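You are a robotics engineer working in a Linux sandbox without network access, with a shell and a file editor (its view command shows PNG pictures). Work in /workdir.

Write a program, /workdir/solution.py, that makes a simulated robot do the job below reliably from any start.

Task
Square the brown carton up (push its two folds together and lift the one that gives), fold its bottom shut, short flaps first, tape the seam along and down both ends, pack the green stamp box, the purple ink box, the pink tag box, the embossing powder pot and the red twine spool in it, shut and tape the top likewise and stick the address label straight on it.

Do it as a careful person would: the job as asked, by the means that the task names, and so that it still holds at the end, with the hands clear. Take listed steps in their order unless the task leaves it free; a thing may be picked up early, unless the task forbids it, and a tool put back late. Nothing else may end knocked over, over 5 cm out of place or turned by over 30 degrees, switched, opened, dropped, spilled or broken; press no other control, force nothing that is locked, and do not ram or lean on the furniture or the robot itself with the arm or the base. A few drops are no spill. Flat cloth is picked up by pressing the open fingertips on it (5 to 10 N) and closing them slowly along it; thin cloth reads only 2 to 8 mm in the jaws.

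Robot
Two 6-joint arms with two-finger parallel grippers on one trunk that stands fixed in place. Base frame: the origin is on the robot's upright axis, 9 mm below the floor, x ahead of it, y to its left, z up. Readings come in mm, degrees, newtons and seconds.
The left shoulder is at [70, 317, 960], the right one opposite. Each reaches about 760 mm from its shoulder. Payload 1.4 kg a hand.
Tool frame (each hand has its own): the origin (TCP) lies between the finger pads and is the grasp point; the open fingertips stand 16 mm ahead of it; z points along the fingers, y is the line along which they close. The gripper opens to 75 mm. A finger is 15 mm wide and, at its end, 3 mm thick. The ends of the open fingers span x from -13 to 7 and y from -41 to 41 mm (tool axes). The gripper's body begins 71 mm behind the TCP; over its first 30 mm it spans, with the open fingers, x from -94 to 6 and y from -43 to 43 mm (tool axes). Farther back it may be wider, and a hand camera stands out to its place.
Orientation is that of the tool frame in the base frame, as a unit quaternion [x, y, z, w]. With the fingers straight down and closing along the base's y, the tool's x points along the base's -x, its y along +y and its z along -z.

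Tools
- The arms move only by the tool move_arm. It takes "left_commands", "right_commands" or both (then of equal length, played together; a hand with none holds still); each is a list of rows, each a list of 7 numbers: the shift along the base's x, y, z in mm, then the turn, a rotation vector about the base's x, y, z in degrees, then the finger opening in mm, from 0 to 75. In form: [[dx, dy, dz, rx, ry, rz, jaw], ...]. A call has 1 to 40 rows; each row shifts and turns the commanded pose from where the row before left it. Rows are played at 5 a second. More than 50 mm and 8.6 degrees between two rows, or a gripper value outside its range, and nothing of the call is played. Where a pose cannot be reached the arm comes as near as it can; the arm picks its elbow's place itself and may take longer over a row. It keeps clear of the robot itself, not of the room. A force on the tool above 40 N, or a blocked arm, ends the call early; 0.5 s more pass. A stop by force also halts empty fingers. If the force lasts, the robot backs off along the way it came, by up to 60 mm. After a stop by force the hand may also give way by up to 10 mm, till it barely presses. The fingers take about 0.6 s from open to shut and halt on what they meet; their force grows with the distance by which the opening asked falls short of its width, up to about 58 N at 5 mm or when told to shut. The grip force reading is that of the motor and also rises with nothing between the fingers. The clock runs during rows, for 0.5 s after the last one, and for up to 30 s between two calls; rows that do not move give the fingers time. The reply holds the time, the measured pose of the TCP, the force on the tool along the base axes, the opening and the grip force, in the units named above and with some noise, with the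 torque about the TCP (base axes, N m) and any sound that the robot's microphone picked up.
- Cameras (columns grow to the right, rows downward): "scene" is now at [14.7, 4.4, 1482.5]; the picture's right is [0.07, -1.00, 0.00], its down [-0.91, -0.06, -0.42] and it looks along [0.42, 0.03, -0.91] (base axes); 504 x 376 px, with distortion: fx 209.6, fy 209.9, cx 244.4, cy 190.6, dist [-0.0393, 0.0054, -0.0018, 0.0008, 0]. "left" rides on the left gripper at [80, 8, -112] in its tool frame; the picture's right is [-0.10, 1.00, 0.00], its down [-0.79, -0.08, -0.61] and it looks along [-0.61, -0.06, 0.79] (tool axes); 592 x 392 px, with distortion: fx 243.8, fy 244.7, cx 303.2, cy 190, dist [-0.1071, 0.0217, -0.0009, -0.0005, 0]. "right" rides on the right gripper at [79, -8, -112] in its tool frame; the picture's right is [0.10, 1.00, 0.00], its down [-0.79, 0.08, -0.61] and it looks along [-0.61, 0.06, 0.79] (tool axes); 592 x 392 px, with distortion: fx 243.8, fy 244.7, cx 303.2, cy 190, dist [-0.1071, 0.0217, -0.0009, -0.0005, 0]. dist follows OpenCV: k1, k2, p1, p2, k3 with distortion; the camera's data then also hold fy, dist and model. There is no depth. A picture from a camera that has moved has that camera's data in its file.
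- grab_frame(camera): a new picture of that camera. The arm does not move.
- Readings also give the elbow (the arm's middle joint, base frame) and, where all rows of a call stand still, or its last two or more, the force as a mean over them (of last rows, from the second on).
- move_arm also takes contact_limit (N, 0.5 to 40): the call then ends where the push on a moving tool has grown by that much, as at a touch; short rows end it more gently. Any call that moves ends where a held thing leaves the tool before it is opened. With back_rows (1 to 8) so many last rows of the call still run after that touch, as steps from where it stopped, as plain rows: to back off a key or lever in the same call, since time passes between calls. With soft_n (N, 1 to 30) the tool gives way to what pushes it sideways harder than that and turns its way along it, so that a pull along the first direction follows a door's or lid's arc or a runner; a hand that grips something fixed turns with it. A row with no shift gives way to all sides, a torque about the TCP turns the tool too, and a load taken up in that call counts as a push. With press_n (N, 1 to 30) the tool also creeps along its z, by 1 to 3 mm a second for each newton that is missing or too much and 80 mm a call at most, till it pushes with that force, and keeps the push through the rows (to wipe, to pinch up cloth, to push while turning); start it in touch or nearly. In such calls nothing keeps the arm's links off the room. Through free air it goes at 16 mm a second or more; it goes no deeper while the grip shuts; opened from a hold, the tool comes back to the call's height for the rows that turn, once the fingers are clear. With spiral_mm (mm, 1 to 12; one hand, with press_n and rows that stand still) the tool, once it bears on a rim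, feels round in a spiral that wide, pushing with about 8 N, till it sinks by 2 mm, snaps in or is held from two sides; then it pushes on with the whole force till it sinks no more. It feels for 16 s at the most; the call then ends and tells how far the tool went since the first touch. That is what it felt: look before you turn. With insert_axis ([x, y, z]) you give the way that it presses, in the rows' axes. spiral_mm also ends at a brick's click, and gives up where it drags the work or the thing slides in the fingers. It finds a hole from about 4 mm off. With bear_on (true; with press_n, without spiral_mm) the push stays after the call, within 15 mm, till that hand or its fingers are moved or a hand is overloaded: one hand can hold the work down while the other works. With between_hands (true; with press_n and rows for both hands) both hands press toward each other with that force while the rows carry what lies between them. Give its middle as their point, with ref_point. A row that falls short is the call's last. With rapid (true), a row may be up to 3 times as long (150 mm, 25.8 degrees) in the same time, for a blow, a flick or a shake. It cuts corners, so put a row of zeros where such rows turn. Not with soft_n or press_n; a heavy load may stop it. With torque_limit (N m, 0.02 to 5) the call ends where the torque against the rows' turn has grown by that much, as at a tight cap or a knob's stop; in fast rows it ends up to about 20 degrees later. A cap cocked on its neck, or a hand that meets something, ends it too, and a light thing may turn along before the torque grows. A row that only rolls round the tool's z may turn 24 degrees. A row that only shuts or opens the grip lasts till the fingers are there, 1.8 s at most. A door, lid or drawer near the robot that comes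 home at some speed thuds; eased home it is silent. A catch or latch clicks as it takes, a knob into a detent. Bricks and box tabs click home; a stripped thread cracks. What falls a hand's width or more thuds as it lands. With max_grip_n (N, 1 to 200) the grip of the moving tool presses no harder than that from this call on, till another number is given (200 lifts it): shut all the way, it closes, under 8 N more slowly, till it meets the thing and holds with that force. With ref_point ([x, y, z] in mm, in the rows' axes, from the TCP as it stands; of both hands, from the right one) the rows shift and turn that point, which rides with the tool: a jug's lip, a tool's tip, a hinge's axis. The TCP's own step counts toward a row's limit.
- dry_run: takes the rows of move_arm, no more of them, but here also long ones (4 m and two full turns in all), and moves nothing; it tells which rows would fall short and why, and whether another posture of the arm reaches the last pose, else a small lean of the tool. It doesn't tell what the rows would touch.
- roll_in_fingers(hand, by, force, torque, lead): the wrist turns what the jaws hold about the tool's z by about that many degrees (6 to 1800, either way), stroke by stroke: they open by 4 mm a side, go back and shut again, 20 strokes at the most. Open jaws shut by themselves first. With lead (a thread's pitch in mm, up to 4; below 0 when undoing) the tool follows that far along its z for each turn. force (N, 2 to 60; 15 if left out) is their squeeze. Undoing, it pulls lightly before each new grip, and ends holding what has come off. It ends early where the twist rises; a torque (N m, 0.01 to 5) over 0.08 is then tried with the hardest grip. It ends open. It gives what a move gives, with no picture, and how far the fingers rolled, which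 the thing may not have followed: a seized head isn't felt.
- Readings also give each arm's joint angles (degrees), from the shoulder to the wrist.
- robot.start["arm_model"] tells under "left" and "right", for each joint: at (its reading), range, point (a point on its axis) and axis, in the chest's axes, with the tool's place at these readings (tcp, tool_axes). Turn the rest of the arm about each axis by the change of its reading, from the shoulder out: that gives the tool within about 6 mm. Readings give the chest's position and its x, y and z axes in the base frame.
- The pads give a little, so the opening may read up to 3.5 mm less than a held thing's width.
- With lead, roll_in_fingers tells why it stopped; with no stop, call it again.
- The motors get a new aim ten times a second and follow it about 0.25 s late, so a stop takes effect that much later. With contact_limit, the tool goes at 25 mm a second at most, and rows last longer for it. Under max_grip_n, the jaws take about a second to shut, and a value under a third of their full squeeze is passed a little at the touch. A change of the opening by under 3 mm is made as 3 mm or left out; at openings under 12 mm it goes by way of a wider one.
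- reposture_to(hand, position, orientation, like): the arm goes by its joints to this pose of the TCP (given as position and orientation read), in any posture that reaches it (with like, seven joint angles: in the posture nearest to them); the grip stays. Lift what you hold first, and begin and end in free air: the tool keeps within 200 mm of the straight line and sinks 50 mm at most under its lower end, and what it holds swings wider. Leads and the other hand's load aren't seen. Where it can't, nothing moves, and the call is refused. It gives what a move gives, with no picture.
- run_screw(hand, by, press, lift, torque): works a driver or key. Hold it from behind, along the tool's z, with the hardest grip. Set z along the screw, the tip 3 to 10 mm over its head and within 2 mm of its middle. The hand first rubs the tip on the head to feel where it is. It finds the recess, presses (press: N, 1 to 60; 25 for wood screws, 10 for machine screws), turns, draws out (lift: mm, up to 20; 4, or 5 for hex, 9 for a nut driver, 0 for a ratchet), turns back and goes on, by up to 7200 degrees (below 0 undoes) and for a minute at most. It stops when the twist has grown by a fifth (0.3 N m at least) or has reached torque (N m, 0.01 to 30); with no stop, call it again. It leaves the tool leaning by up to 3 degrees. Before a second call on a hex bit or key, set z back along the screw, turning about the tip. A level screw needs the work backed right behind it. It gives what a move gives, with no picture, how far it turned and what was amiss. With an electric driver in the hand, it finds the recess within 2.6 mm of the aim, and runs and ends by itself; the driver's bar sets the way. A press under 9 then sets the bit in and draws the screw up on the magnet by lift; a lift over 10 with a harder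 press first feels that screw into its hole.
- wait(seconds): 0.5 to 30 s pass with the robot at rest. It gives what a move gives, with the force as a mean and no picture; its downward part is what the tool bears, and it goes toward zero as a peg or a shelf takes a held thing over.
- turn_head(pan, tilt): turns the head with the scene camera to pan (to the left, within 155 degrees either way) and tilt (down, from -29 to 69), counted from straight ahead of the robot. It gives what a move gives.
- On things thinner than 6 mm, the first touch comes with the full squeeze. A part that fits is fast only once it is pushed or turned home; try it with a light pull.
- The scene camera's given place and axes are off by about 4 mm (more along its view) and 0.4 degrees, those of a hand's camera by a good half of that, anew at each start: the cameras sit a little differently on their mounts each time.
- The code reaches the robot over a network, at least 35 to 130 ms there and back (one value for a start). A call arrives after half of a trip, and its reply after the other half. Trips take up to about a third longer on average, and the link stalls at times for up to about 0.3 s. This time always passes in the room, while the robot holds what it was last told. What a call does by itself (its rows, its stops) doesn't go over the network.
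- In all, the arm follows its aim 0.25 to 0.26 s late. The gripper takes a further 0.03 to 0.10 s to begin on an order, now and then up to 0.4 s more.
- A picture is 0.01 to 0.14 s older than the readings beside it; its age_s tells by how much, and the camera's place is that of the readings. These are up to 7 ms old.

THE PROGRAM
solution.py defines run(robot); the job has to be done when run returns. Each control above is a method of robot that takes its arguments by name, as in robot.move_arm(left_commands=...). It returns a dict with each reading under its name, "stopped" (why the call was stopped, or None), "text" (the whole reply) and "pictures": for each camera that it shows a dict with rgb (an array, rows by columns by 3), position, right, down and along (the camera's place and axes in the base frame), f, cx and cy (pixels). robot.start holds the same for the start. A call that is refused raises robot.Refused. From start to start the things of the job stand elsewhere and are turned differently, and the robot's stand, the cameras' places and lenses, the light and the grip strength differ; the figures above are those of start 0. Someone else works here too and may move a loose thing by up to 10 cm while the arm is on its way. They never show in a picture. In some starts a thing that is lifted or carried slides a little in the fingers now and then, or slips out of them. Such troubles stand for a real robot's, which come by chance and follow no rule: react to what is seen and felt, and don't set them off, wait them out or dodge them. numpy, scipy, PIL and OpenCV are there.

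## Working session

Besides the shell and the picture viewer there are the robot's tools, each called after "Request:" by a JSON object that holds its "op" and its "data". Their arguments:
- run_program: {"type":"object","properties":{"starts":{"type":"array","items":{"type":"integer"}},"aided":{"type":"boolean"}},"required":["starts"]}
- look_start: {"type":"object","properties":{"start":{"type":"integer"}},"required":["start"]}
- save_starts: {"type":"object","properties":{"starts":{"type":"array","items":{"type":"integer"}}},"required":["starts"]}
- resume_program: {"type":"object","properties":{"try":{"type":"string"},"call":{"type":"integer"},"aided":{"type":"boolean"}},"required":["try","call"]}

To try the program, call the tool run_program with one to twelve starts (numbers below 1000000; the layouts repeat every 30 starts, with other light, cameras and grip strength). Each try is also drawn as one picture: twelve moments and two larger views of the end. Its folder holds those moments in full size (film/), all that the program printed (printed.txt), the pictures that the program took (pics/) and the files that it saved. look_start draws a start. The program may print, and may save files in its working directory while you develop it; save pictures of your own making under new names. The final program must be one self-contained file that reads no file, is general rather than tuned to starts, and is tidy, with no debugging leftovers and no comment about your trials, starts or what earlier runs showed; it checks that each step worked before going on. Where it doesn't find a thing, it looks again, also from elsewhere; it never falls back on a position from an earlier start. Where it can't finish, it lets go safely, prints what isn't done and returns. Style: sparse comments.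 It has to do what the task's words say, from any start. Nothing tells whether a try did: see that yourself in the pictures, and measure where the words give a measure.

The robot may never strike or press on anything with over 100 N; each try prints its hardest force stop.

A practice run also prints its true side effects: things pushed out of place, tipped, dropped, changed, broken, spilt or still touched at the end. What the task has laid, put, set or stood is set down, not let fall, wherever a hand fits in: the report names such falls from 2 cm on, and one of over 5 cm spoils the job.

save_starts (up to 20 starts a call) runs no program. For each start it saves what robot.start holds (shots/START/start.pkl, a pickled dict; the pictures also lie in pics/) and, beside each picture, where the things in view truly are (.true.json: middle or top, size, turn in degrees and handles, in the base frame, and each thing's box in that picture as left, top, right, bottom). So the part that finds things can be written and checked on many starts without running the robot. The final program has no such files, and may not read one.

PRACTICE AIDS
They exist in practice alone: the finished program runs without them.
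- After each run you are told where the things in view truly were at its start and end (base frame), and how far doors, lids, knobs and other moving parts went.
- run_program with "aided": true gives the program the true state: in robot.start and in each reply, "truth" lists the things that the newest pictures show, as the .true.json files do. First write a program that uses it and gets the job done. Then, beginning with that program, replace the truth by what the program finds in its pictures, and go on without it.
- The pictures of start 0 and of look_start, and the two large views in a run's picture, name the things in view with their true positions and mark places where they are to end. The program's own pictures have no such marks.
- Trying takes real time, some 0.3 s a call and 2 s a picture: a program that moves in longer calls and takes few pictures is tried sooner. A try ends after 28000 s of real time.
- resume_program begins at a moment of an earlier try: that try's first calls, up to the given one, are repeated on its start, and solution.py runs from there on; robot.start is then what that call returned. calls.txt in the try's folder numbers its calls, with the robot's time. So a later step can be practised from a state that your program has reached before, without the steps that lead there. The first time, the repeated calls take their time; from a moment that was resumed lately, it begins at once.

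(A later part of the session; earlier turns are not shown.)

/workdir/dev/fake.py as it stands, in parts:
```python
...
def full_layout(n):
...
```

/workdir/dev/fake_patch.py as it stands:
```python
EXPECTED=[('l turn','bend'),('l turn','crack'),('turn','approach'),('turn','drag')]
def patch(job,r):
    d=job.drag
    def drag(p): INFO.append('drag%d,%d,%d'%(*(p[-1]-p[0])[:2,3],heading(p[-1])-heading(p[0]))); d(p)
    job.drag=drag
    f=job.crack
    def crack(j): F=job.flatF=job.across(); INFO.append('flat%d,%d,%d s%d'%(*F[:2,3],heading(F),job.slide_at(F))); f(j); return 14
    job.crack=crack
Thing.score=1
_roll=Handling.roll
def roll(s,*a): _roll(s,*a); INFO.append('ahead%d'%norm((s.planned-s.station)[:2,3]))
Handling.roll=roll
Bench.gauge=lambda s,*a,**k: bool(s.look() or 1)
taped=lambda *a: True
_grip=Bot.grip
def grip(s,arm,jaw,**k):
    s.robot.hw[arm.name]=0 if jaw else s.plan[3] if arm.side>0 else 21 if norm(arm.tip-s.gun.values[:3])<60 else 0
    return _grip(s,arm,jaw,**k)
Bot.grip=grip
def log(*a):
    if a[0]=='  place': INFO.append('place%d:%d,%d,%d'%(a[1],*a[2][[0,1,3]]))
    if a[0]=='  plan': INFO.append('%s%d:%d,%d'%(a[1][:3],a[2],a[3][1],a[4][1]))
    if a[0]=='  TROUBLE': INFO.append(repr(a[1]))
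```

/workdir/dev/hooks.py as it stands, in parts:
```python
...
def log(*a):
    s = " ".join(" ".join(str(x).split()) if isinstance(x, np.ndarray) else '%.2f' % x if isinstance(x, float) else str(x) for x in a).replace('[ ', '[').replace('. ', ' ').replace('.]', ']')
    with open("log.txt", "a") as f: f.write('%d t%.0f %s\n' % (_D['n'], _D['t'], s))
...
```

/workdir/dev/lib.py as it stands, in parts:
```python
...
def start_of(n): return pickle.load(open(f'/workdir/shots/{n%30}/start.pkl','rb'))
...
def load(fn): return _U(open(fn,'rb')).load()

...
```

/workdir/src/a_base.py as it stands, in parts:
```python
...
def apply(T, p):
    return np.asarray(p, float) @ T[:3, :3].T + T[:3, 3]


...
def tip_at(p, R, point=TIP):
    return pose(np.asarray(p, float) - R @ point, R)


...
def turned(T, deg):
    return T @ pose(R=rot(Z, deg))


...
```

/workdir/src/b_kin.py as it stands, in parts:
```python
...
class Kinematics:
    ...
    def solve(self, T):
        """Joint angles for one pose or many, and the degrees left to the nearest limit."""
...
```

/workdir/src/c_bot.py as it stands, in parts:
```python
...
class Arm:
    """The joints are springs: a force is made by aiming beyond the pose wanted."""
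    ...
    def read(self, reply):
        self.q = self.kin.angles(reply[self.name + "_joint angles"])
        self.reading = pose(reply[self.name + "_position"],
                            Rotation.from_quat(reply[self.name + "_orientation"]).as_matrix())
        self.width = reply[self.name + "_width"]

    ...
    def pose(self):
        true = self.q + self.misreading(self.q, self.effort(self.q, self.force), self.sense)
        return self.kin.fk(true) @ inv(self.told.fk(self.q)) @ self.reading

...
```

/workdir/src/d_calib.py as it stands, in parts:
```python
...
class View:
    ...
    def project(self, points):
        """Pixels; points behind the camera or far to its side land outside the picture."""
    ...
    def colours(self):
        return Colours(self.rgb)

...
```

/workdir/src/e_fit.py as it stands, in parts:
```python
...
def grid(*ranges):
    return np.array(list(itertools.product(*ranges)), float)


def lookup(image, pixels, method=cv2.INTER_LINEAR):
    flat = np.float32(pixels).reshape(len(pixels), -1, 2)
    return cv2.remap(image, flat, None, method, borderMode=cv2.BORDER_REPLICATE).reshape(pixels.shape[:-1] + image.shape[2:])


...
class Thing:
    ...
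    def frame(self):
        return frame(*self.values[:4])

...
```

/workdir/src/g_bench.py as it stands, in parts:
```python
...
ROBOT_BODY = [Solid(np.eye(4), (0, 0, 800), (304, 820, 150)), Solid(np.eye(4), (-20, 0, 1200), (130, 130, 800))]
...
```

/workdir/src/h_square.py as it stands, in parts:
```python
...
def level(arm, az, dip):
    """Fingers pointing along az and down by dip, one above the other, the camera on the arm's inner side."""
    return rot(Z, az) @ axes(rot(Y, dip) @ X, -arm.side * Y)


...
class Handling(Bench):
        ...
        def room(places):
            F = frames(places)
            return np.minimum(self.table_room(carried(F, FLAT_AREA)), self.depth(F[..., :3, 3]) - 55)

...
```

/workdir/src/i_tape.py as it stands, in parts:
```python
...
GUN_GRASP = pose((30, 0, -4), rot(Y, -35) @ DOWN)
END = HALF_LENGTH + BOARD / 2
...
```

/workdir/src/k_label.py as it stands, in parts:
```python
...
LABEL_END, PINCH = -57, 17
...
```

Request:
{"op": "run_program", "data": {"starts": [20,9,23,18], "aided": true}}

```text
start 20: the program ran to its end; ended at 634 s after 357 calls; force stops 0; side effects: none; picture: runs/052_start20/film.png
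truly, at the start (base frame, mm): brown carton middle [415.0, 203.0, 744.0], turned -60.0 degrees; green stamp box middle [517.0, 477.0, 764.0], turned -91.0 degrees; brown carton inside top [376.0, 180.0, 821.0], turned -60.0 degrees; purple ink box middle [429.0, 478.0, 762.0], turned -91.0 degrees; pink tag box middle [339.0, 479.0, 760.0], turned -91.0 degrees; embossing powder pot middle [475.0, 396.0, 768.0], turned -91.0 degrees; red twine spool middle [380.0, 397.0, 769.0], turned -91.0 degrees; address label middle [474.0, -327.0, 818.0], turned -70.0 degrees; brown carton back bottom flap middle [414.0, 28.0, 754.0], turned to 0.0 degrees (shut 90.0, open 0.0); brown carton front bottom flap middle [338.0, 158.0, 744.0], turned to 0.0 degrees (shut 90.0, open 0.0); brown carton left bottom flap middle [326.0, 186.0, 751.0], turned to 0.0 degrees (shut 90.0, open 0.0); brown carton back wall middle [491.0, 73.0, 754.0], turned to 178.0 degrees (shut 90.0, open 0.0); brown carton left wall middle [399.0, 229.0, 751.0], turned to 2.0 degrees (shut 90.0, open 0.0); order goods board middle [425.0, 442.0, 748.0], turned -91.0 degrees; red tape gun middle [516.0, -134.0, 772.0], turned 0.0 degrees; brown carton back top flap middle [567.0, 118.0, 754.0], turned to 0.0 degrees (shut 90.0, open 0.0)
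truly, at the end (base frame, mm): brown carton middle [311.0, 11.0, 795.0], turned 64.0 degrees; green stamp box middle [517.0, 477.0, 764.0], turned -91.0 degrees; brown carton inside top [380.0, -22.0, 750.0], turned 64.0 degrees; purple ink box middle [429.0, 478.0, 762.0], turned -91.0 degrees; pink tag box middle [339.0, 479.0, 760.0], turned -91.0 degrees; embossing powder pot middle [475.0, 396.0, 768.0], turned -91.0 degrees; red twine spool middle [380.0, 397.0, 769.0], turned -91.0 degrees; address label middle [474.0, -327.0, 818.0], turned -70.0 degrees; brown carton right top flap middle [438.0, 98.0, 869.0], turned to -44.0 degrees (shut 90.0, open 0.0); brown carton front top flap middle [311.0, 11.0, 884.0], turned to 0.8 degrees (shut 90.0, open 0.0); brown carton back top flap middle [449.0, -55.0, 884.0], turned to 0.7 degrees (shut 90.0, open 0.0); brown carton right wall middle [427.0, 74.0, 795.0], turned to 89.8 degrees (shut 90.0, open 0.0); brown carton right bottom flap middle [410.0, 40.0, 748.0], turned to 89.8 degrees (shut 90.0, open 0.0); brown carton back wall middle [449.0, -56.0, 795.0], turned to 90.2 degrees (shut 90.0, open 0.0); brown carton left top flap middle [327.0, -131.0, 877.0], turned to -21.2 degrees (shut 90.0, open 0.0); brown carton front bottom flap middle [345.0, -5.0, 745.0], turned to 90.1 degrees (shut 90.0, open 0.0)
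truly, parts that move: brown carton back bottom flap turns from 90 (shut) to 0 (open) degrees: 0 at the start, -1.5 to 90.5 on the way, 90.1 at the end; brown carton front bottom flap turns from 90 (shut) to 0 (open) degrees: 0 at the start, -1.4 to 90.3 on the way, 90.1 at the end; brown carton left bottom flap turns from 90 (shut) to 0 (open) degrees: 0 at the start, 0 to 95.1 on the way, 89.8 at the end; brown carton back wall turns from 90 (shut) to 0 (open) degrees: 178 at the start, 45 to 178 on the way, 90.2 at the end; brown carton left wall turns from 90 (shut) to 0 (open) degrees: 2 at the start, 2 to 135 on the way, 89.8 at the end; brown carton back top flap turns from 90 (shut) to 0 (open) degrees: 0 at the start, -0.9 to 1.1 on the way, 0.7 at the end; brown carton left top flap turns from 90 (shut) to 0 (open) degrees: 0 at the start, -21.2 to 1.2 on the way, -21.2 at the end; brown carton front top flap turns from 90 (shut) to 0 (open) degrees: 0 at the start, 0 to 6.6 on the way, 0.8 at the end
FAILED 6 357 Failed('the short flaps do not stay open')

start 9: the program ran to its end; ended at 540 s after 296 calls; force stops 0; side effects: none; picture: runs/052_start9/film.png
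truly, at the start (base frame, mm): brown carton middle [471.0, 29.0, 742.0], turned -91.0 degrees; green stamp box middle [448.0, 426.0, 762.0], turned -21.0 degrees; brown carton inside top [426.0, 30.0, 819.0], turned -91.0 degrees; purple ink box middle [417.0, 344.0, 760.0], turned -21.0 degrees; pink tag box middle [385.0, 259.0, 758.0], turned -21.0 degrees; embossing powder pot middle [510.0, 358.0, 766.0], turned -21.0 degrees; red twine spool middle [476.0, 269.0, 767.0], turned -21.0 degrees; address label middle [432.0, -468.0, 816.0], turned -102.0 degrees; red tape gun middle [393.0, -287.0, 770.0], turned -11.0 degrees; label feeder middle [458.0, -474.0, 778.0], turned -102.0 degrees; brown carton right bottom flap middle [382.0, -150.0, 745.0], turned to -0.0 degrees (shut 90.0, open 0.0); brown carton back bottom flap middle [379.0, -119.0, 752.0], turned to 0.0 degrees (shut 90.0, open 0.0); order goods board middle [449.0, 327.0, 746.0], turned -21.0 degrees; brown carton back wall middle [468.0, -121.0, 752.0], turned to 178.0 degrees (shut 90.0, open 0.0); brown carton back top flap middle [556.0, -123.0, 752.0], turned to 0.0 degrees (shut 90.0, open 0.0)
truly, at the end (base frame, mm): brown carton middle [264.0, -107.0, 793.0], turned 59.0 degrees; green stamp box middle [448.0, 426.0, 762.0], turned -21.0 degrees; brown carton inside top [331.0, -146.0, 748.0], turned 59.0 degrees; purple ink box middle [417.0, 344.0, 760.0], turned -21.0 degrees; pink tag box middle [385.0, 259.0, 758.0], turned -21.0 degrees; embossing powder pot middle [510.0, 358.0, 766.0], turned -21.0 degrees; red twine spool middle [476.0, 269.0, 767.0], turned -21.0 degrees; address label middle [432.0, -468.0, 816.0], turned -102.0 degrees; brown carton right top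 flap middle [398.0, -31.0, 868.0], turned to -42.6 degrees (shut 90.0, open 0.0); brown carton right wall middle [385.0, -54.0, 793.0], turned to 89.7 degrees (shut 90.0, open 0.0); brown carton front top flap middle [265.0, -107.0, 882.0], turned to 0.9 degrees (shut 90.0, open 0.0); brown carton back top flap middle [397.0, -185.0, 882.0], turned to 0.3 degrees (shut 90.0, open 0.0); brown carton right bottom flap middle [366.0, -87.0, 746.0], turned to 89.8 degrees (shut 90.0, open 0.0); brown carton back wall middle [397.0, -185.0, 793.0], turned to 90.3 degrees (shut 90.0, open 0.0); brown carton front bottom flap middle [297.0, -126.0, 743.0], turned to 90.1 degrees (shut 90.0, open 0.0); brown carton back bottom flap middle [364.0, -165.0, 743.0], turned to 90.1 degrees (shut 90.0, open 0.0)
truly, parts that move: brown carton right bottom flap turns from 90 (shut) to 0 (open) degrees: -0 at the start, -0 to 99.8 on the way, 89.8 at the end; brown carton back bottom flap turns from 90 (shut) to 0 (open) degrees: 0 at the start, -1.5 to 90.6 on the way, 90.1 at the end; brown carton back wall turns from 90 (shut) to 0 (open) degrees: 178 at the start, 45 to 178 on the way, 90.3 at the end; brown carton back top flap turns from 90 (shut) to 0 (open) degrees: 0 at the start, -1 to 1.3 on the way, 0.3 at the end; brown carton left bottom flap turns from 90 (shut) to 0 (open) degrees: 0 at the start, 0 to 99 on the way, 89.8 at the end; brown carton front bottom flap turns from 90 (shut) to 0 (open) degrees: 0 at the start, -1.5 to 90.3 on the way, 90.1 at the end; brown carton left wall turns from 90 (shut) to 0 (open) degrees: 2 at the start, 2 to 135 on the way, 89.7 at the end; brown carton left top flap turns from 90 (shut) to 0 (open) degrees: 0 at the start, -12.4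 to 3.5 on the way, -12.4 at the end
FAILED 6 296 Failed('the short flaps do not stay open')

start 23: the program ran to its end; ended at 611 s after 348 calls; force stops 0; side effects: none; picture: runs/052_start23/film.png
truly, at the start (base frame, mm): brown carton middle [413.0, 216.0, 750.0], turned -67.0 degrees; green stamp box middle [441.0, 412.0, 769.0], turned -172.0 degrees; brown carton inside top [373.0, 198.0, 827.0], turned -67.0 degrees; purple ink box middle [429.0, 499.0, 767.0], turned -172.0 degrees; pink tag box middle [417.0, 589.0, 765.0], turned -172.0 degrees; embossing powder pot middle [354.0, 443.0, 773.0], turned -172.0 degrees; red twine spool middle [341.0, 537.0, 774.0], turned -172.0 degrees; address label middle [570.0, -276.0, 823.0], turned -61.0 degrees; brown carton back bottom flap middle [391.0, 43.0, 759.0], turned to 0.0 degrees (shut 90.0, open 0.0); brown carton front bottom flap middle [332.0, 181.0, 750.0], turned to 0.0 degrees (shut 90.0, open 0.0); brown carton left bottom flap middle [324.0, 210.0, 756.0], turned to 0.0 degrees (shut 90.0, open 0.0); brown carton back wall middle [473.0, 78.0, 759.0], turned to 178.0 degrees (shut 90.0, open 0.0); brown carton left wall middle [402.0, 243.0, 756.0], turned to 2.0 degrees (shut 90.0, open 0.0); red tape gun middle [481.0, -89.0, 777.0], turned 5.0 degrees; order goods board middle [393.0, 499.0, 753.0], turned -172.0 degrees; brown carton back top flap middle [554.0, 113.0, 759.0], turned to 0.0 degrees (shut 90.0, open 0.0)
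truly, at the end (base frame, mm): brown carton middle [268.0, 26.0, 800.0], turned 68.0 degrees; green stamp box middle [441.0, 412.0, 769.0], turned -172.0 degrees; brown carton inside top [339.0, -2.0, 756.0], turned 68.0 degrees; purple ink box middle [429.0, 499.0, 767.0], turned -172.0 degrees; pink tag box middle [417.0, 589.0, 765.0], turned -172.0 degrees; embossing powder pot middle [354.0, 443.0, 773.0], turned -172.0 degrees; red twine spool middle [341.0, 537.0, 774.0], turned -172.0 degrees; address label middle [570.0, -276.0, 823.0], turned -61.0 degrees; brown carton right top flap middle [387.0, 117.0, 879.0], turned to -34.7 degrees (shut 90.0, open 0.0); brown carton back top flap middle [411.0, -31.0, 889.0], turned to 0.4 degrees (shut 90.0, open 0.0); brown carton right wall middle [379.0, 97.0, 800.0], turned to 89.9 degrees (shut 90.0, open 0.0); brown carton front top flap middle [269.0, 26.0, 889.0], turned to 0.9 degrees (shut 90.0, open 0.0); brown carton back wall middle [411.0, -31.0, 800.0], turned to 90.1 degrees (shut 90.0, open 0.0); brown carton right bottom flap middle [365.0, 61.0, 754.0], turned to 89.8 degrees (shut 90.0, open 0.0); brown carton back bottom flap middle [376.0, -17.0, 750.0], turned to 90.1 degrees (shut 90.0, open 0.0); brown carton front bottom flap middle [304.0, 12.0, 750.0], turned to 90.1 degrees (shut 90.0, open 0.0)
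truly, parts that move: brown carton back bottom flap turns from 90 (shut) to 0 (open) degrees: 0 at the start, -1.5 to 90.5 on the way, 90.1 at the end; brown carton front bottom flap turns from 90 (shut) to 0 (open) degrees: 0 at the start, -1 to 90.3 on the way, 90.1 at the end; brown carton left bottom flap turns from 90 (shut) to 0 (open) degrees: 0 at the start, 0 to 97.1 on the way, 89.8 at the end; brown carton back wall turns from 90 (shut) to 0 (open) degrees: 178 at the start, 45 to 178 on the way, 90.1 at the end; brown carton left wall turns from 90 (shut) to 0 (open) degrees: 2 at the start, 2 to 135 on the way, 89.9 at the end; brown carton back top flap turns from 90 (shut) to 0 (open) degrees: 0 at the start, -1.2 to 0.9 on the way, 0.4 at the end; brown carton left top flap turns from 90 (shut) to 0 (open) degrees: 0 at the start, -20 to 2.2 on the way, -20 at the end; brown carton front top flap turns from 90 (shut) to 0 (open) degrees: 0 at the start, 0 to 6.6 on the way, 0.9 at the end
FAILED 6 348 Failed('the short flaps do not stay open')

start 18: the program ran to its end; ended at 360 s after 259 calls; force stops 0; side effects: none; picture: runs/052_start18/film.png
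truly, at the start (base frame, mm): brown carton middle [370.0, -49.0, 736.0], turned -95.0 degrees; green stamp box middle [428.0, 138.0, 756.0], turned 142.0 degrees; brown carton inside top [326.0, -45.0, 813.0], turned -95.0 degrees; purple ink box middle [482.0, 207.0, 754.0], turned 142.0 degrees; pink tag box middle [537.0, 279.0, 752.0], turned 142.0 degrees; embossing powder pot middle [389.0, 221.0, 760.0], turned 142.0 degrees; red twine spool middle [447.0, 296.0, 761.0], turned 142.0 degrees; address label middle [315.0, -568.0, 810.0], turned -100.0 degrees; brown carton back bottom flap middle [270.0, -191.0, 745.0], turned to 0.0 degrees (shut 90.0, open 0.0); brown carton back wall middle [358.0, -198.0, 745.0], turned to 178.0 degrees (shut 90.0, open 0.0); brown carton front bottom flap middle [282.0, -42.0, 736.0], turned to 0.0 degrees (shut 90.0, open 0.0); brown carton left bottom flap middle [288.0, -12.0, 743.0], turned to 0.0 degrees (shut 90.0, open 0.0); brown carton left wall middle [372.0, -19.0, 743.0], turned to 2.0 degrees (shut 90.0, open 0.0); brown carton back top flap middle [447.0, -205.0, 745.0], turned to 0.0 degrees (shut 90.0, open 0.0); brown carton front top flap middle [459.0, -56.0, 736.0], turned to 0.0 degrees (shut 90.0, open 0.0); brown carton left top flap middle [457.0, -25.0, 743.0], turned to 0.0 degrees (shut 90.0, open 0.0)
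truly, at the end (base frame, mm): brown carton middle [396.0, -6.0, 861.0], turned -155.0 degrees; green stamp box middle [428.0, 138.0, 756.0], turned 142.0 degrees; brown carton inside top [428.0, -75.0, 906.0], turned -155.0 degrees; purple ink box middle [482.0, 207.0, 754.0], turned 142.0 degrees; pink tag box middle [537.0, 279.0, 752.0], turned 142.0 degrees; embossing powder pot middle [389.0, 221.0, 760.0], turned 142.0 degrees; address label middle [315.0, -568.0, 810.0], turned -100.0 degrees; brown carton front bottom flap middle [407.0, -30.0, 939.0], turned to 44.0 degrees (shut 90.0, open 0.0); red tape gun middle [314.0, -400.0, 764.0], turned -11.0 degrees; brown carton right bottom flap middle [366.0, -104.0, 910.0], turned to 86.3 degrees (shut 90.0, open 0.0); brown carton left bottom flap middle [490.0, -46.0, 910.0], turned to 86.5 degrees (shut 90.0, open 0.0); brown carton front top flap middle [396.0, -6.0, 772.0], turned to 0.3 degrees (shut 90.0, open 0.0); brown carton right wall middle [331.0, -121.0, 861.0], turned to 89.8 degrees (shut 90.0, open 0.0); brown carton left wall middle [525.0, -30.0, 861.0], turned to 89.8 degrees (shut 90.0, open 0.0); brown carton back bottom flap middle [450.0, -122.0, 941.0], turned to 40.7 degrees (shut 90.0, open 0.0); brown carton back wall middle [461.0, -145.0, 861.0], turned to 90.2 degrees (shut 90.0, open 0.0)
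truly, parts that move: brown carton back bottom flap turns from 90 (shut) to 0 (open) degrees: 0 at the start, -1.5 to 90.5 on the way, 40.7 at the end; brown carton back wall turns from 90 (shut) to 0 (open) degrees: 178 at the start, 45 to 178 on the way, 90.2 at the end; brown carton front bottom flap turns from 90 (shut) to 0 (open) degrees: 0 at the start, -1.3 to 90.3 on the way, 44 at the end; brown carton left bottom flap turns from 90 (shut) to 0 (open) degrees: 0 at the start, 0 to 97.7 on the way, 86.5 at the end; brown carton left wall turns from 90 (shut) to 0 (open) degrees: 2 at the start, 2 to 135 on the way, 89.8 at the end; brown carton back top flap turns from 90 (shut) to 0 (open) degrees: 0 at the start, -0.3 to 1 on the way, 0.6 at the end; brown carton front top flap turns from 90 (shut) to 0 (open) degrees: 0 at the start, 0 to 1.3 on the way, 0.3 at the end; brown carton left top flap turns from 90 (shut) to 0 (open) degrees: 0 at the start, 0 to 1.8 on the way, 1.2 at the end
FAILED 4 259 Failed('the tape gun cannot be gripped')
```

```bash
cd /workdir; cat > dev/lg.sh <<'E'
#!/bin/bash
# lg.sh RUN STEP [starts] : compact logs from that step on (TO=n stops before step n)
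cd /workdir; R=$1; S=$2; shift; shift
for d in $( [ $# = 0 ] && ls -d runs/${R}_* || for n in $@; do ls -d runs/${R}_*start$n; done ); do echo "== ${d##*start}"; sed -n "/STEP $S /,/STEP ${TO:-99} /p" $d/log.txt | grep -v '^ \|Traceback\|^$' | sed 's/ t[0-9]*  */ /; s/ d \[[^]]*\]//; s/fit carton //; s/np.float64//g; s/ \]/]/g' | perl -pe 's/(-?\d+\.\d)(?!\d)/sprintf("%.0f",$1)/ge; s/-0\b(?!\.)/0/g; s/, /,/g' | awk '/crack/{printf "%s:%.0f/%.0f ", $3,$4,$5; next} {print}' | cut -c1-${W:-150}; done
E
dev/lg.sh 052 4 9; dev/lg.sh 052 4 18 | head -9
```

```text
== 9
== 18dev/lg.sh: line 4: perl: command not found
dev/lg.sh: line 4: perl: command not found
```

```bash
cd /workdir && cat > dev/lg.sh <<'E'
#!/usr/bin/env python3
"""lg.sh RUN STEP [starts] : compact logs from that step on (env TO=n stop, W width, G=regex keep, V=regex drop)"""
import sys,glob,re,os
R,S,*N=sys.argv[1:]; E=os.environ.get
for d in [d for n in N or ['*'] for d in sorted(glob.glob(f'/workdir/runs/{R}_*start{n}'))]:
    print('==',d.split('start')[-1]); on=False; out=[]
    for l in open(d+'/log.txt'):
        m=re.search(r'STEP (\d+)',l)
        if m: on=int(S)<=int(m[1])<int(E('TO',99))
        if not on or l[0] in ' \n' or 'Traceback' in l or not re.search(E('G','.'),l) or re.search(E('V','^$'),l): continue
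        l=re.sub(r' t\d+ +',' ',l.rstrip()); l=re.sub(r' d \[[^]]*\]|fit carton |np.float64','',l).replace(' ]',']').replace(', ',',')
        l=re.sub(r'-?\d+\.\d(?!\d)|-?\d\d+\.\d\d',lambda m:str(round(float(m[0]))),l)
        if ' crack ' in l: print('%s:%s/%s'%tuple(l.split()[2:5]),end=' ')
        else: print(l[:int(E('W',150))])
E
dev/lg.sh 052 4 9; dev/lg.sh 052 4 18 | head -9
```

```text
== 9
128 STEP 4 tape its bottom
128 place 13 [-12 0 0 4]
130 ok 0.79 [432 3 739 90 -1 87 45 85 40] BB=41 FB=45 LB=87 LW=89 RB=86
133 clamp [-1 112 -2] [3 -110 0]
135 ok 0.81 [431 6 739 43 -1 86 44 85 40] BB=41 FB=44 LB=86 LW=89 RB=86
137 ok 0.81 [431 6 739 43 -1 85 44 86 40] BB=41 FB=44 LB=86 LW=89 RB=86
140 clamp [4 80 0] [-2 -78 -2]
142 ok 0.76 [433 6 739 32 -1 85 43 86 41] [437,9,912] -148 BB=41 FB=44 LB=86 LW=89 RB=86
145 fit tape gun ok 0.55 [294 -288 770 -12] [([298,-286,770],-11)]
153 ok 0.75 [431 7 741 32 0 85 42 86 42] [437,9,912] -148 BB=41 FB=44 LB=86 LW=89 RB=86
156 gauge 0.26 [-4 -1 2 0 -0 0]
157 holder [-73 -32 8]
160 !! {'heard': 'rip'}
160 tack [75 -3 13] rip
162 !! {'heard': 'rip,rip,rip,rip'}
162 end [-98 -2 13]
167 !! {'heard': 'rip,rip'}
167 wall (-62,30,7) [-121 2 -61] [113 1 -40] rip,rip
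168 !! {'heard': 'snap'}
168 wall (-62,56,0) [-126 5 -60] [116 1 -30] rip,ripsnap
172 ok 0.74 [431 7 739 34 0 89 76 89 86] [436,10,912] -146 BB=90 FB=90 LB=90 LW=89 RB=90
173 taped 1.00 1.00 [100 100 100 100 100 100 100 100 100 100 100 100 100 100 100 100 100 100]
173 taped 0.05 1.00 [0 0 0 0 0 1 16]
173 the tape does not stick
177 gauge 0.47 [-2 -1 0 0 2 0]
184 ok 0.77 [431 7 739 34 0 89 77 89 85] [436,10,912] -146 BB=90 FB=90 LB=90 LW=89 RB=90
187 clamp [-2 84 -1] [6 -78 -2]
189 ok 0.81 [436 3 739 -47 1 89 78 89 86] [440,5,912] 133 BB=90 FB=90 LB=90 LW=89 RB=90
191 ok 0.81 [436 3 740 -47 1 89 79 89 86] [440,5,912] 133 BB=90 FB=90 LB=90 LW=89 RB=90
194 clamp [-2 113 0] [4 -109 -2]
196 ok 0.80 [433 6 739 -137 -1 89 80 89 86] [436,8,912] 43 BB=90 FB=90 LB=89 LW=89 RB=89
198 ok 0.80 [433 6 739 -137 -1 89 81 89 86] [436,8,912] 43 BB=90 FB=90 LB=89 LW=89
201 clamp [3 78 1] [0 -80 -4]
203 ok 0.78 [434 4 739 -148 -1 89 82 89 86] [437,7,912] 32 BB=90 FB=90 LB=89 LW=89
206 fit tape gun ok 0.56 [297 -287 770 -12] [([301,-285,770],-11)]
214 ok 0.64 [434 4 739 -147 -1 89 84 89 86] [437,7,912] 32 BB=90 FB=90 LB=89 LW=89 RB=89
217 gauge 0.30 [0 -1 0 0 0 2]
220 !! {'heard': 'rip,rip'}
220 tack [-74 -4 14] rip,ripsnaprip,rip
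221 !! {'heard': 'rip'}
221 end [-96 -3 13]
226 !! {'heard': 'rip,rip'}
226 wall (-62,30,7) [-120 2 -62] [112 2 -36] rip,rip
227 !! {'heard': 'snap'}
227 wall (-62,56,0) [-124 7 -58] [116 0 -30] rip,ripsnap
231 ok 0.73 [429 12 739 -146 0 89 85 89 76] [434,15,912] 34 BB=90 FB=90 RB=89
232 taped 1.00 1.00 [100 100 100 100 100 100 100 100 100 100 100 100 100 100 100 100 100 100 100 100]
232 taped 0.38 1.00 [22 34 32 27 30 46 80]
232 the tape does not stick
236 gauge 0.47 [-1 0 -1 0 1 1]
241 STEP 5 turn it over
243 ok 0.75 [430 12 739 -145 0 89 85 89 77] [434,15,912] 34 BB=90 FB=90 LB=89 LW=89 RB=89
246 clamp [5 80 -1] [0 -85 -2]
248 ok 0.76 [446 5 740 -131 0 89 85 89 78] [450,7,912] 49 BB=90 FB=90 LB=89 LW=89 RB=89
250 ok 0.77 [446 5 740 -132 0 89 85 89 79] [450,7,912] 49 BB=90 FB=90 LB=89 LW=89 RB=89
253 clamp [1 110 -1] [2 -108 -1]
255 ok 0.76 [446 4 740 -88 -2 89 84 89 79] [450,7,912] 92 BB=90 FB=90 LB=89 LW=89 RB=89
257 ok 0.79 [445 4 741 -88 -2 89 84 89 79] [450,7,912] 92 BB=90 FB=90 LB=89 LW=89 RB=89
260 clamp [0 110 2] [0 -109 2]
262 ok 0.72 [440 4 741 91 1 0 -3 -1 0] BB=90 FB=90 LB=89 LW=89 RB=89
264 ok 0.72 [440 3 741 91 1 -1 -5 -1 0] BB=90 FB=90 LW=89 RB=89
267 clamp [1 110 1] [0 -109 1]
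271 ok 0.76 [439 6 737 91 0 1 -1 0 1] LB=89 LW=89 RB=89
271 STEP 6 pack the goods
271 place 21 [-24 -36 0 0]
273 ok 0.82 [436 6 740 91 0 2 0 0 1] BB=90 LB=89 LW=89 RB=89
276 clamp [1 112 0] [4 -108 1]
278 ok 0.81 [423 -33 740 53 0 2 0 -1 1] BB=90 LB=89 LW=89 RB=89
280 ok 0.81 [422 -32 740 52 0 2 0 0 0] BB=90 LB=89 LW=89 RB=89
284 ok 0.79 [403 -56 738 52 0 -44 1 -11 -1] [408,-54,748] 53 BB=90 FB=90 LB=89 LT=-12 LW=89 RB=89 RT=-42
286 ok 0.76 [402 -55 739 52 0 -43 1 -10 -1] [408,-54,748] 53 FB=90 LT=-12 LW=89 RB=89 RT=-42
290 ok 0.74 [362 -102 738 56 -0 -44 2 -10 -1] [368,-99,748] 56 BB=90 FB=90 RB=89 RT=-42
292 ok 0.79 [362 -101 740 56 0 -43 1 -10 -0] [368,-99,748] 56 BB=90 FB=90 LT=-12 LW=89 RB=89 RT=-42
296 ok 0.73 [325 -148 740 59 0 -43 1 -11 0] [331,-146,748] 59 BB=90 FB=90 RB=89 RT=-42
<run_path>.Failed: the short flaps do not stay open
== 18
149 STEP 4 tape its bottom
149 place 343 [-36 12 0 8]
151 ok 0.70 [451 -80 732 77 -1 87 45 87 41] BB=40 FB=45 LB=87 LW=89 RB=86
154 clamp [1 117 1] [0 -112 0]
156 ok 0.72 [417 -66 732 34 0 87 44 87 40] [420,-71,906] -146 BB=40 FB=44 LB=86 LW=89 RB=86
158 ok 0.74 [417 -66 732 34 0 86 43 87 41] [420,-71,906] -146 BB=40 FB=44 LB=86 LW=89 RB=86
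161 clamp [4 78 1] [-1 -79 -2]
163 ok 0.70 [425 -70 732 25 0 86 43 86 42] [428,-75,906] -155 BB=40 FB=44 LB=86 LW=89 RB=86
```

```bash
cd /workdir && W=200 dev/lg.sh 052 4 18 | sed -n 10,14p; python3 -c "
exec(open('dev/lib.py').read())
a=cv2.imread('runs/052_start9/g156.jpg')
ims=[]
for n in (172,231):
    th,_,V,_,_=load(f'runs/052_start9/f{n}_carton.pkl'); v=V[0]; u=np.int32(v.project(th.frame[:3,3]+150*Z))
    ims.append(cv2.resize(v.rgb[u[1]-50:u[1]+70,u[0]-60:u[0]+60,::-1],(400,400),interpolation=cv2.INTER_CUBIC))
ims.append(cv2.imread('runs/052_start9/g177.jpg')[:,:400])
cv2.imwrite('v/m.png',np.vstack([a,np.hstack(ims)]))"
```

```text
166 fit tape gun ok 0.50 [219 -394 761 -11] [([219,-398,764],-11)]
167 !! {'right hand out of reach,approached as far as the arm can': "row 2 (row 2: the arm would meet the robot's body; short by 17 mm and 0 degrees)"}
169 !! {'right hand out of reach,approached as far as the arm can': "row 1 (row 1: the arm would meet the robot's body; short by 10 mm and 0 degrees)"}
174 fit tape gun ok 0.51 [219 -394 761 -11] [([219,-398,764],-11)]
175 !! {'right hand out of reach,approached as far as the arm can': "row 2 (row 2: the arm would meet the robot's body; short by 8 mm and 0 degrees)"}
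```

View /workdir/v/m.png

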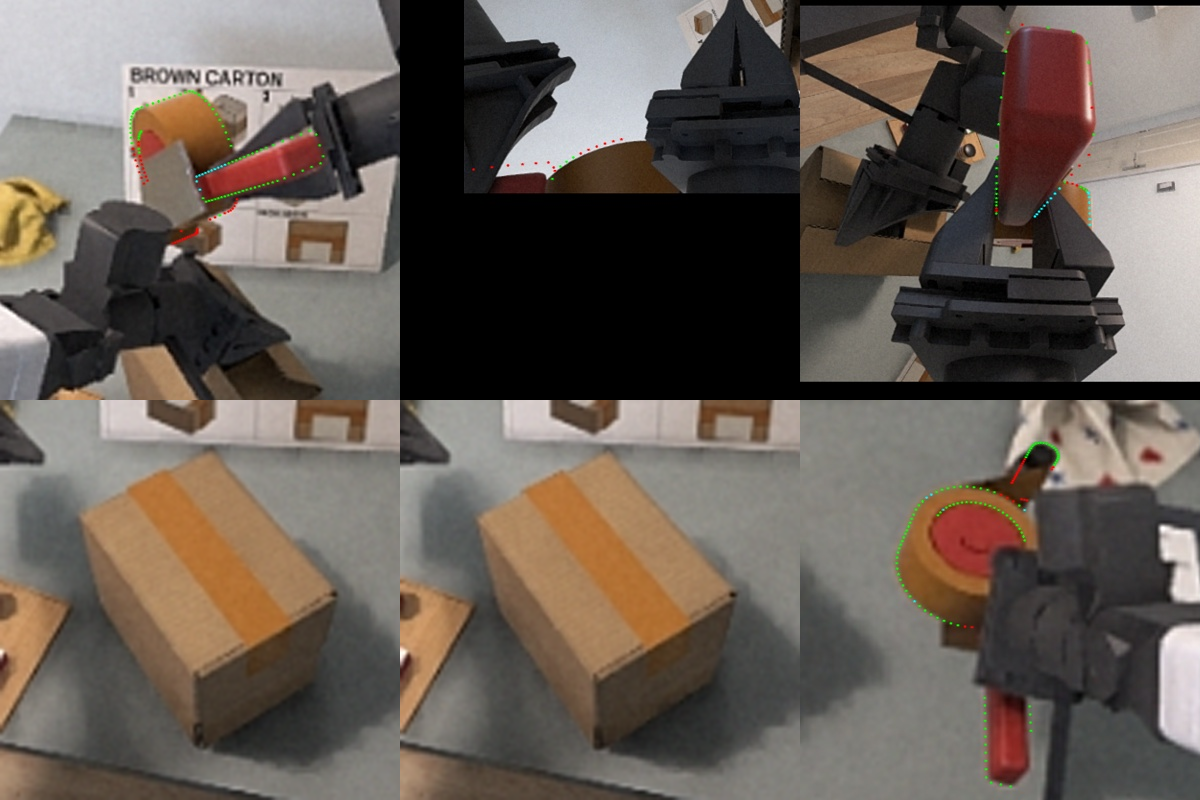

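```bash
cd /workdir && export OMP_NUM_THREADS=1; sed -n '/^class Colours/,/^class Solid/p' src/e_fit.py | head -16 | cut -c1-160; cat > /tmp/a.py <<'E'
import sys; sys.argv=['x']; __name__='x'
exec(open('/workdir/dev/fake.py').read())
a=Arm(start_of(7),'right')
for n in range(30):
    L=full_layout(n); G=frame(*L['gun']); F=frame(*L['label'])
    d=next(d for d in range(0,200,5) if a.room(a.kin.solve(G@pose(d*X)@GUN_GRASP)[0],ROBOT_BODY)>6)
    q,m=a.kin.solve(np.array([F@tip_at((LABEL_END+x,0,z),level(a,0,dp)) for x,z,dp in((-15,80,48),(-15,0,48),(17,0,44))]))
    r=a.room(q,ROBOT_BODY,jaw=30)
    if d or m.min()<5 or r.min()<8: print(n,L['gun'].round(),d,'| label',L['label'].round(),m.round(),r.round())
for st in (9,20,23):
  for f in sorted(glob.glob(f'runs/052_start{st}/f*_carton.pkl')):
    th,_,V,a_,kw=load(f)
    if kw.get('loose')==(1,3):
        v=V[0]; F=th.frame; F[2,3]=th.rim; F=F if F[0,0]>0 else turned(F,180)
        for line in (grid(range(-95,96,38),[0],[2]),grid([-END],[0],range(-10,-80,-8))):
            s=lambda ys: np.median([lookup(v.colours.strength,v.project(apply(F,line+y*Y))) for y in ys],0)
            print(st,np.int32(100*s((-12,0,12))),np.int32(100*s((-55,-42,42,55))),end=' ')
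        print()
E
python3 /tmp/a.py
```

```text
class Colours(dict):
    """How much each pixel of a picture looks like a named colour, or any of several, from 0 to 1."""

    def __init__(self, rgb):
        self.log = np.log(cv2.GaussianBlur(np.float32(rgb), (0, 0), 0.7) + 4)
        red, green, blue = np.moveaxis(self.log, -1, 0)
        chroma, light = red - (green + blue) / 2 + 0.866j * (green - blue), self.log.mean(-1)
        grey = (abs(chroma - 0.05) < 0.25) & (light >= np.percentile(light, 40))
        if grey.any():
            chroma -= np.median(chroma[grey].real) + 1j * np.median(chroma[grey].imag)
            light -= np.median(light[grey])
        self.hue, self.strength, self.light = np.angle(chroma, deg=True), abs(chroma), light

    def __missing__(self, name):
        if " " in name:
            image = np.max([self[part] for part in name.split()], 0)
18 [ 216. -394.  762.  -12.] 75 | label [ 312. -564.  809.  -10.] [45. 37. 37.] [101.  35.  45.]
19 [ 335. -162.  755.    1.] 0 | label [ 396. -319.  805.  -17.] [12. -1.  1.] [79. 46. 55.]
9 [105 103 102 100  99  95] [46 49 49 49 49 46] 9 [80 69 65 63 62 58 50 41 35] [38 33 31 30 31 31 31 31 31] 
9 [105 102 102  98  99  94] [47 49 49 49 49 45] 9 [86 72 67 66 64 63 55 45 37] [39 35 31 31 31 32 33 31 31] 
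20 [116 114 107 109 106  49] [48 50 50 50 50 45] 20 [79 68 66 66 65 59 46 31 21] [26 20 20 18 18 18 18 17 17] 
20 [117 112 108 108 105 102] [49 50 51 49 50 45] 20 [80 70 67 67 66 63 50 32 22] [26 20 19 20 19 19 19 19 19] 
23 [113 110 107 105 103 101] [46 49 49 48 50 47] 23 [82 76 74 74 71 61 44 30 23] [25 23 23 23 23 23 23 23 23] 
23 [114 109 106 104 102 101] [47 49 49 49 49 47] 23 [87 81 77 76 75 69 54 37 27] [29 24 23 23 23 23 23 23 23] 
```

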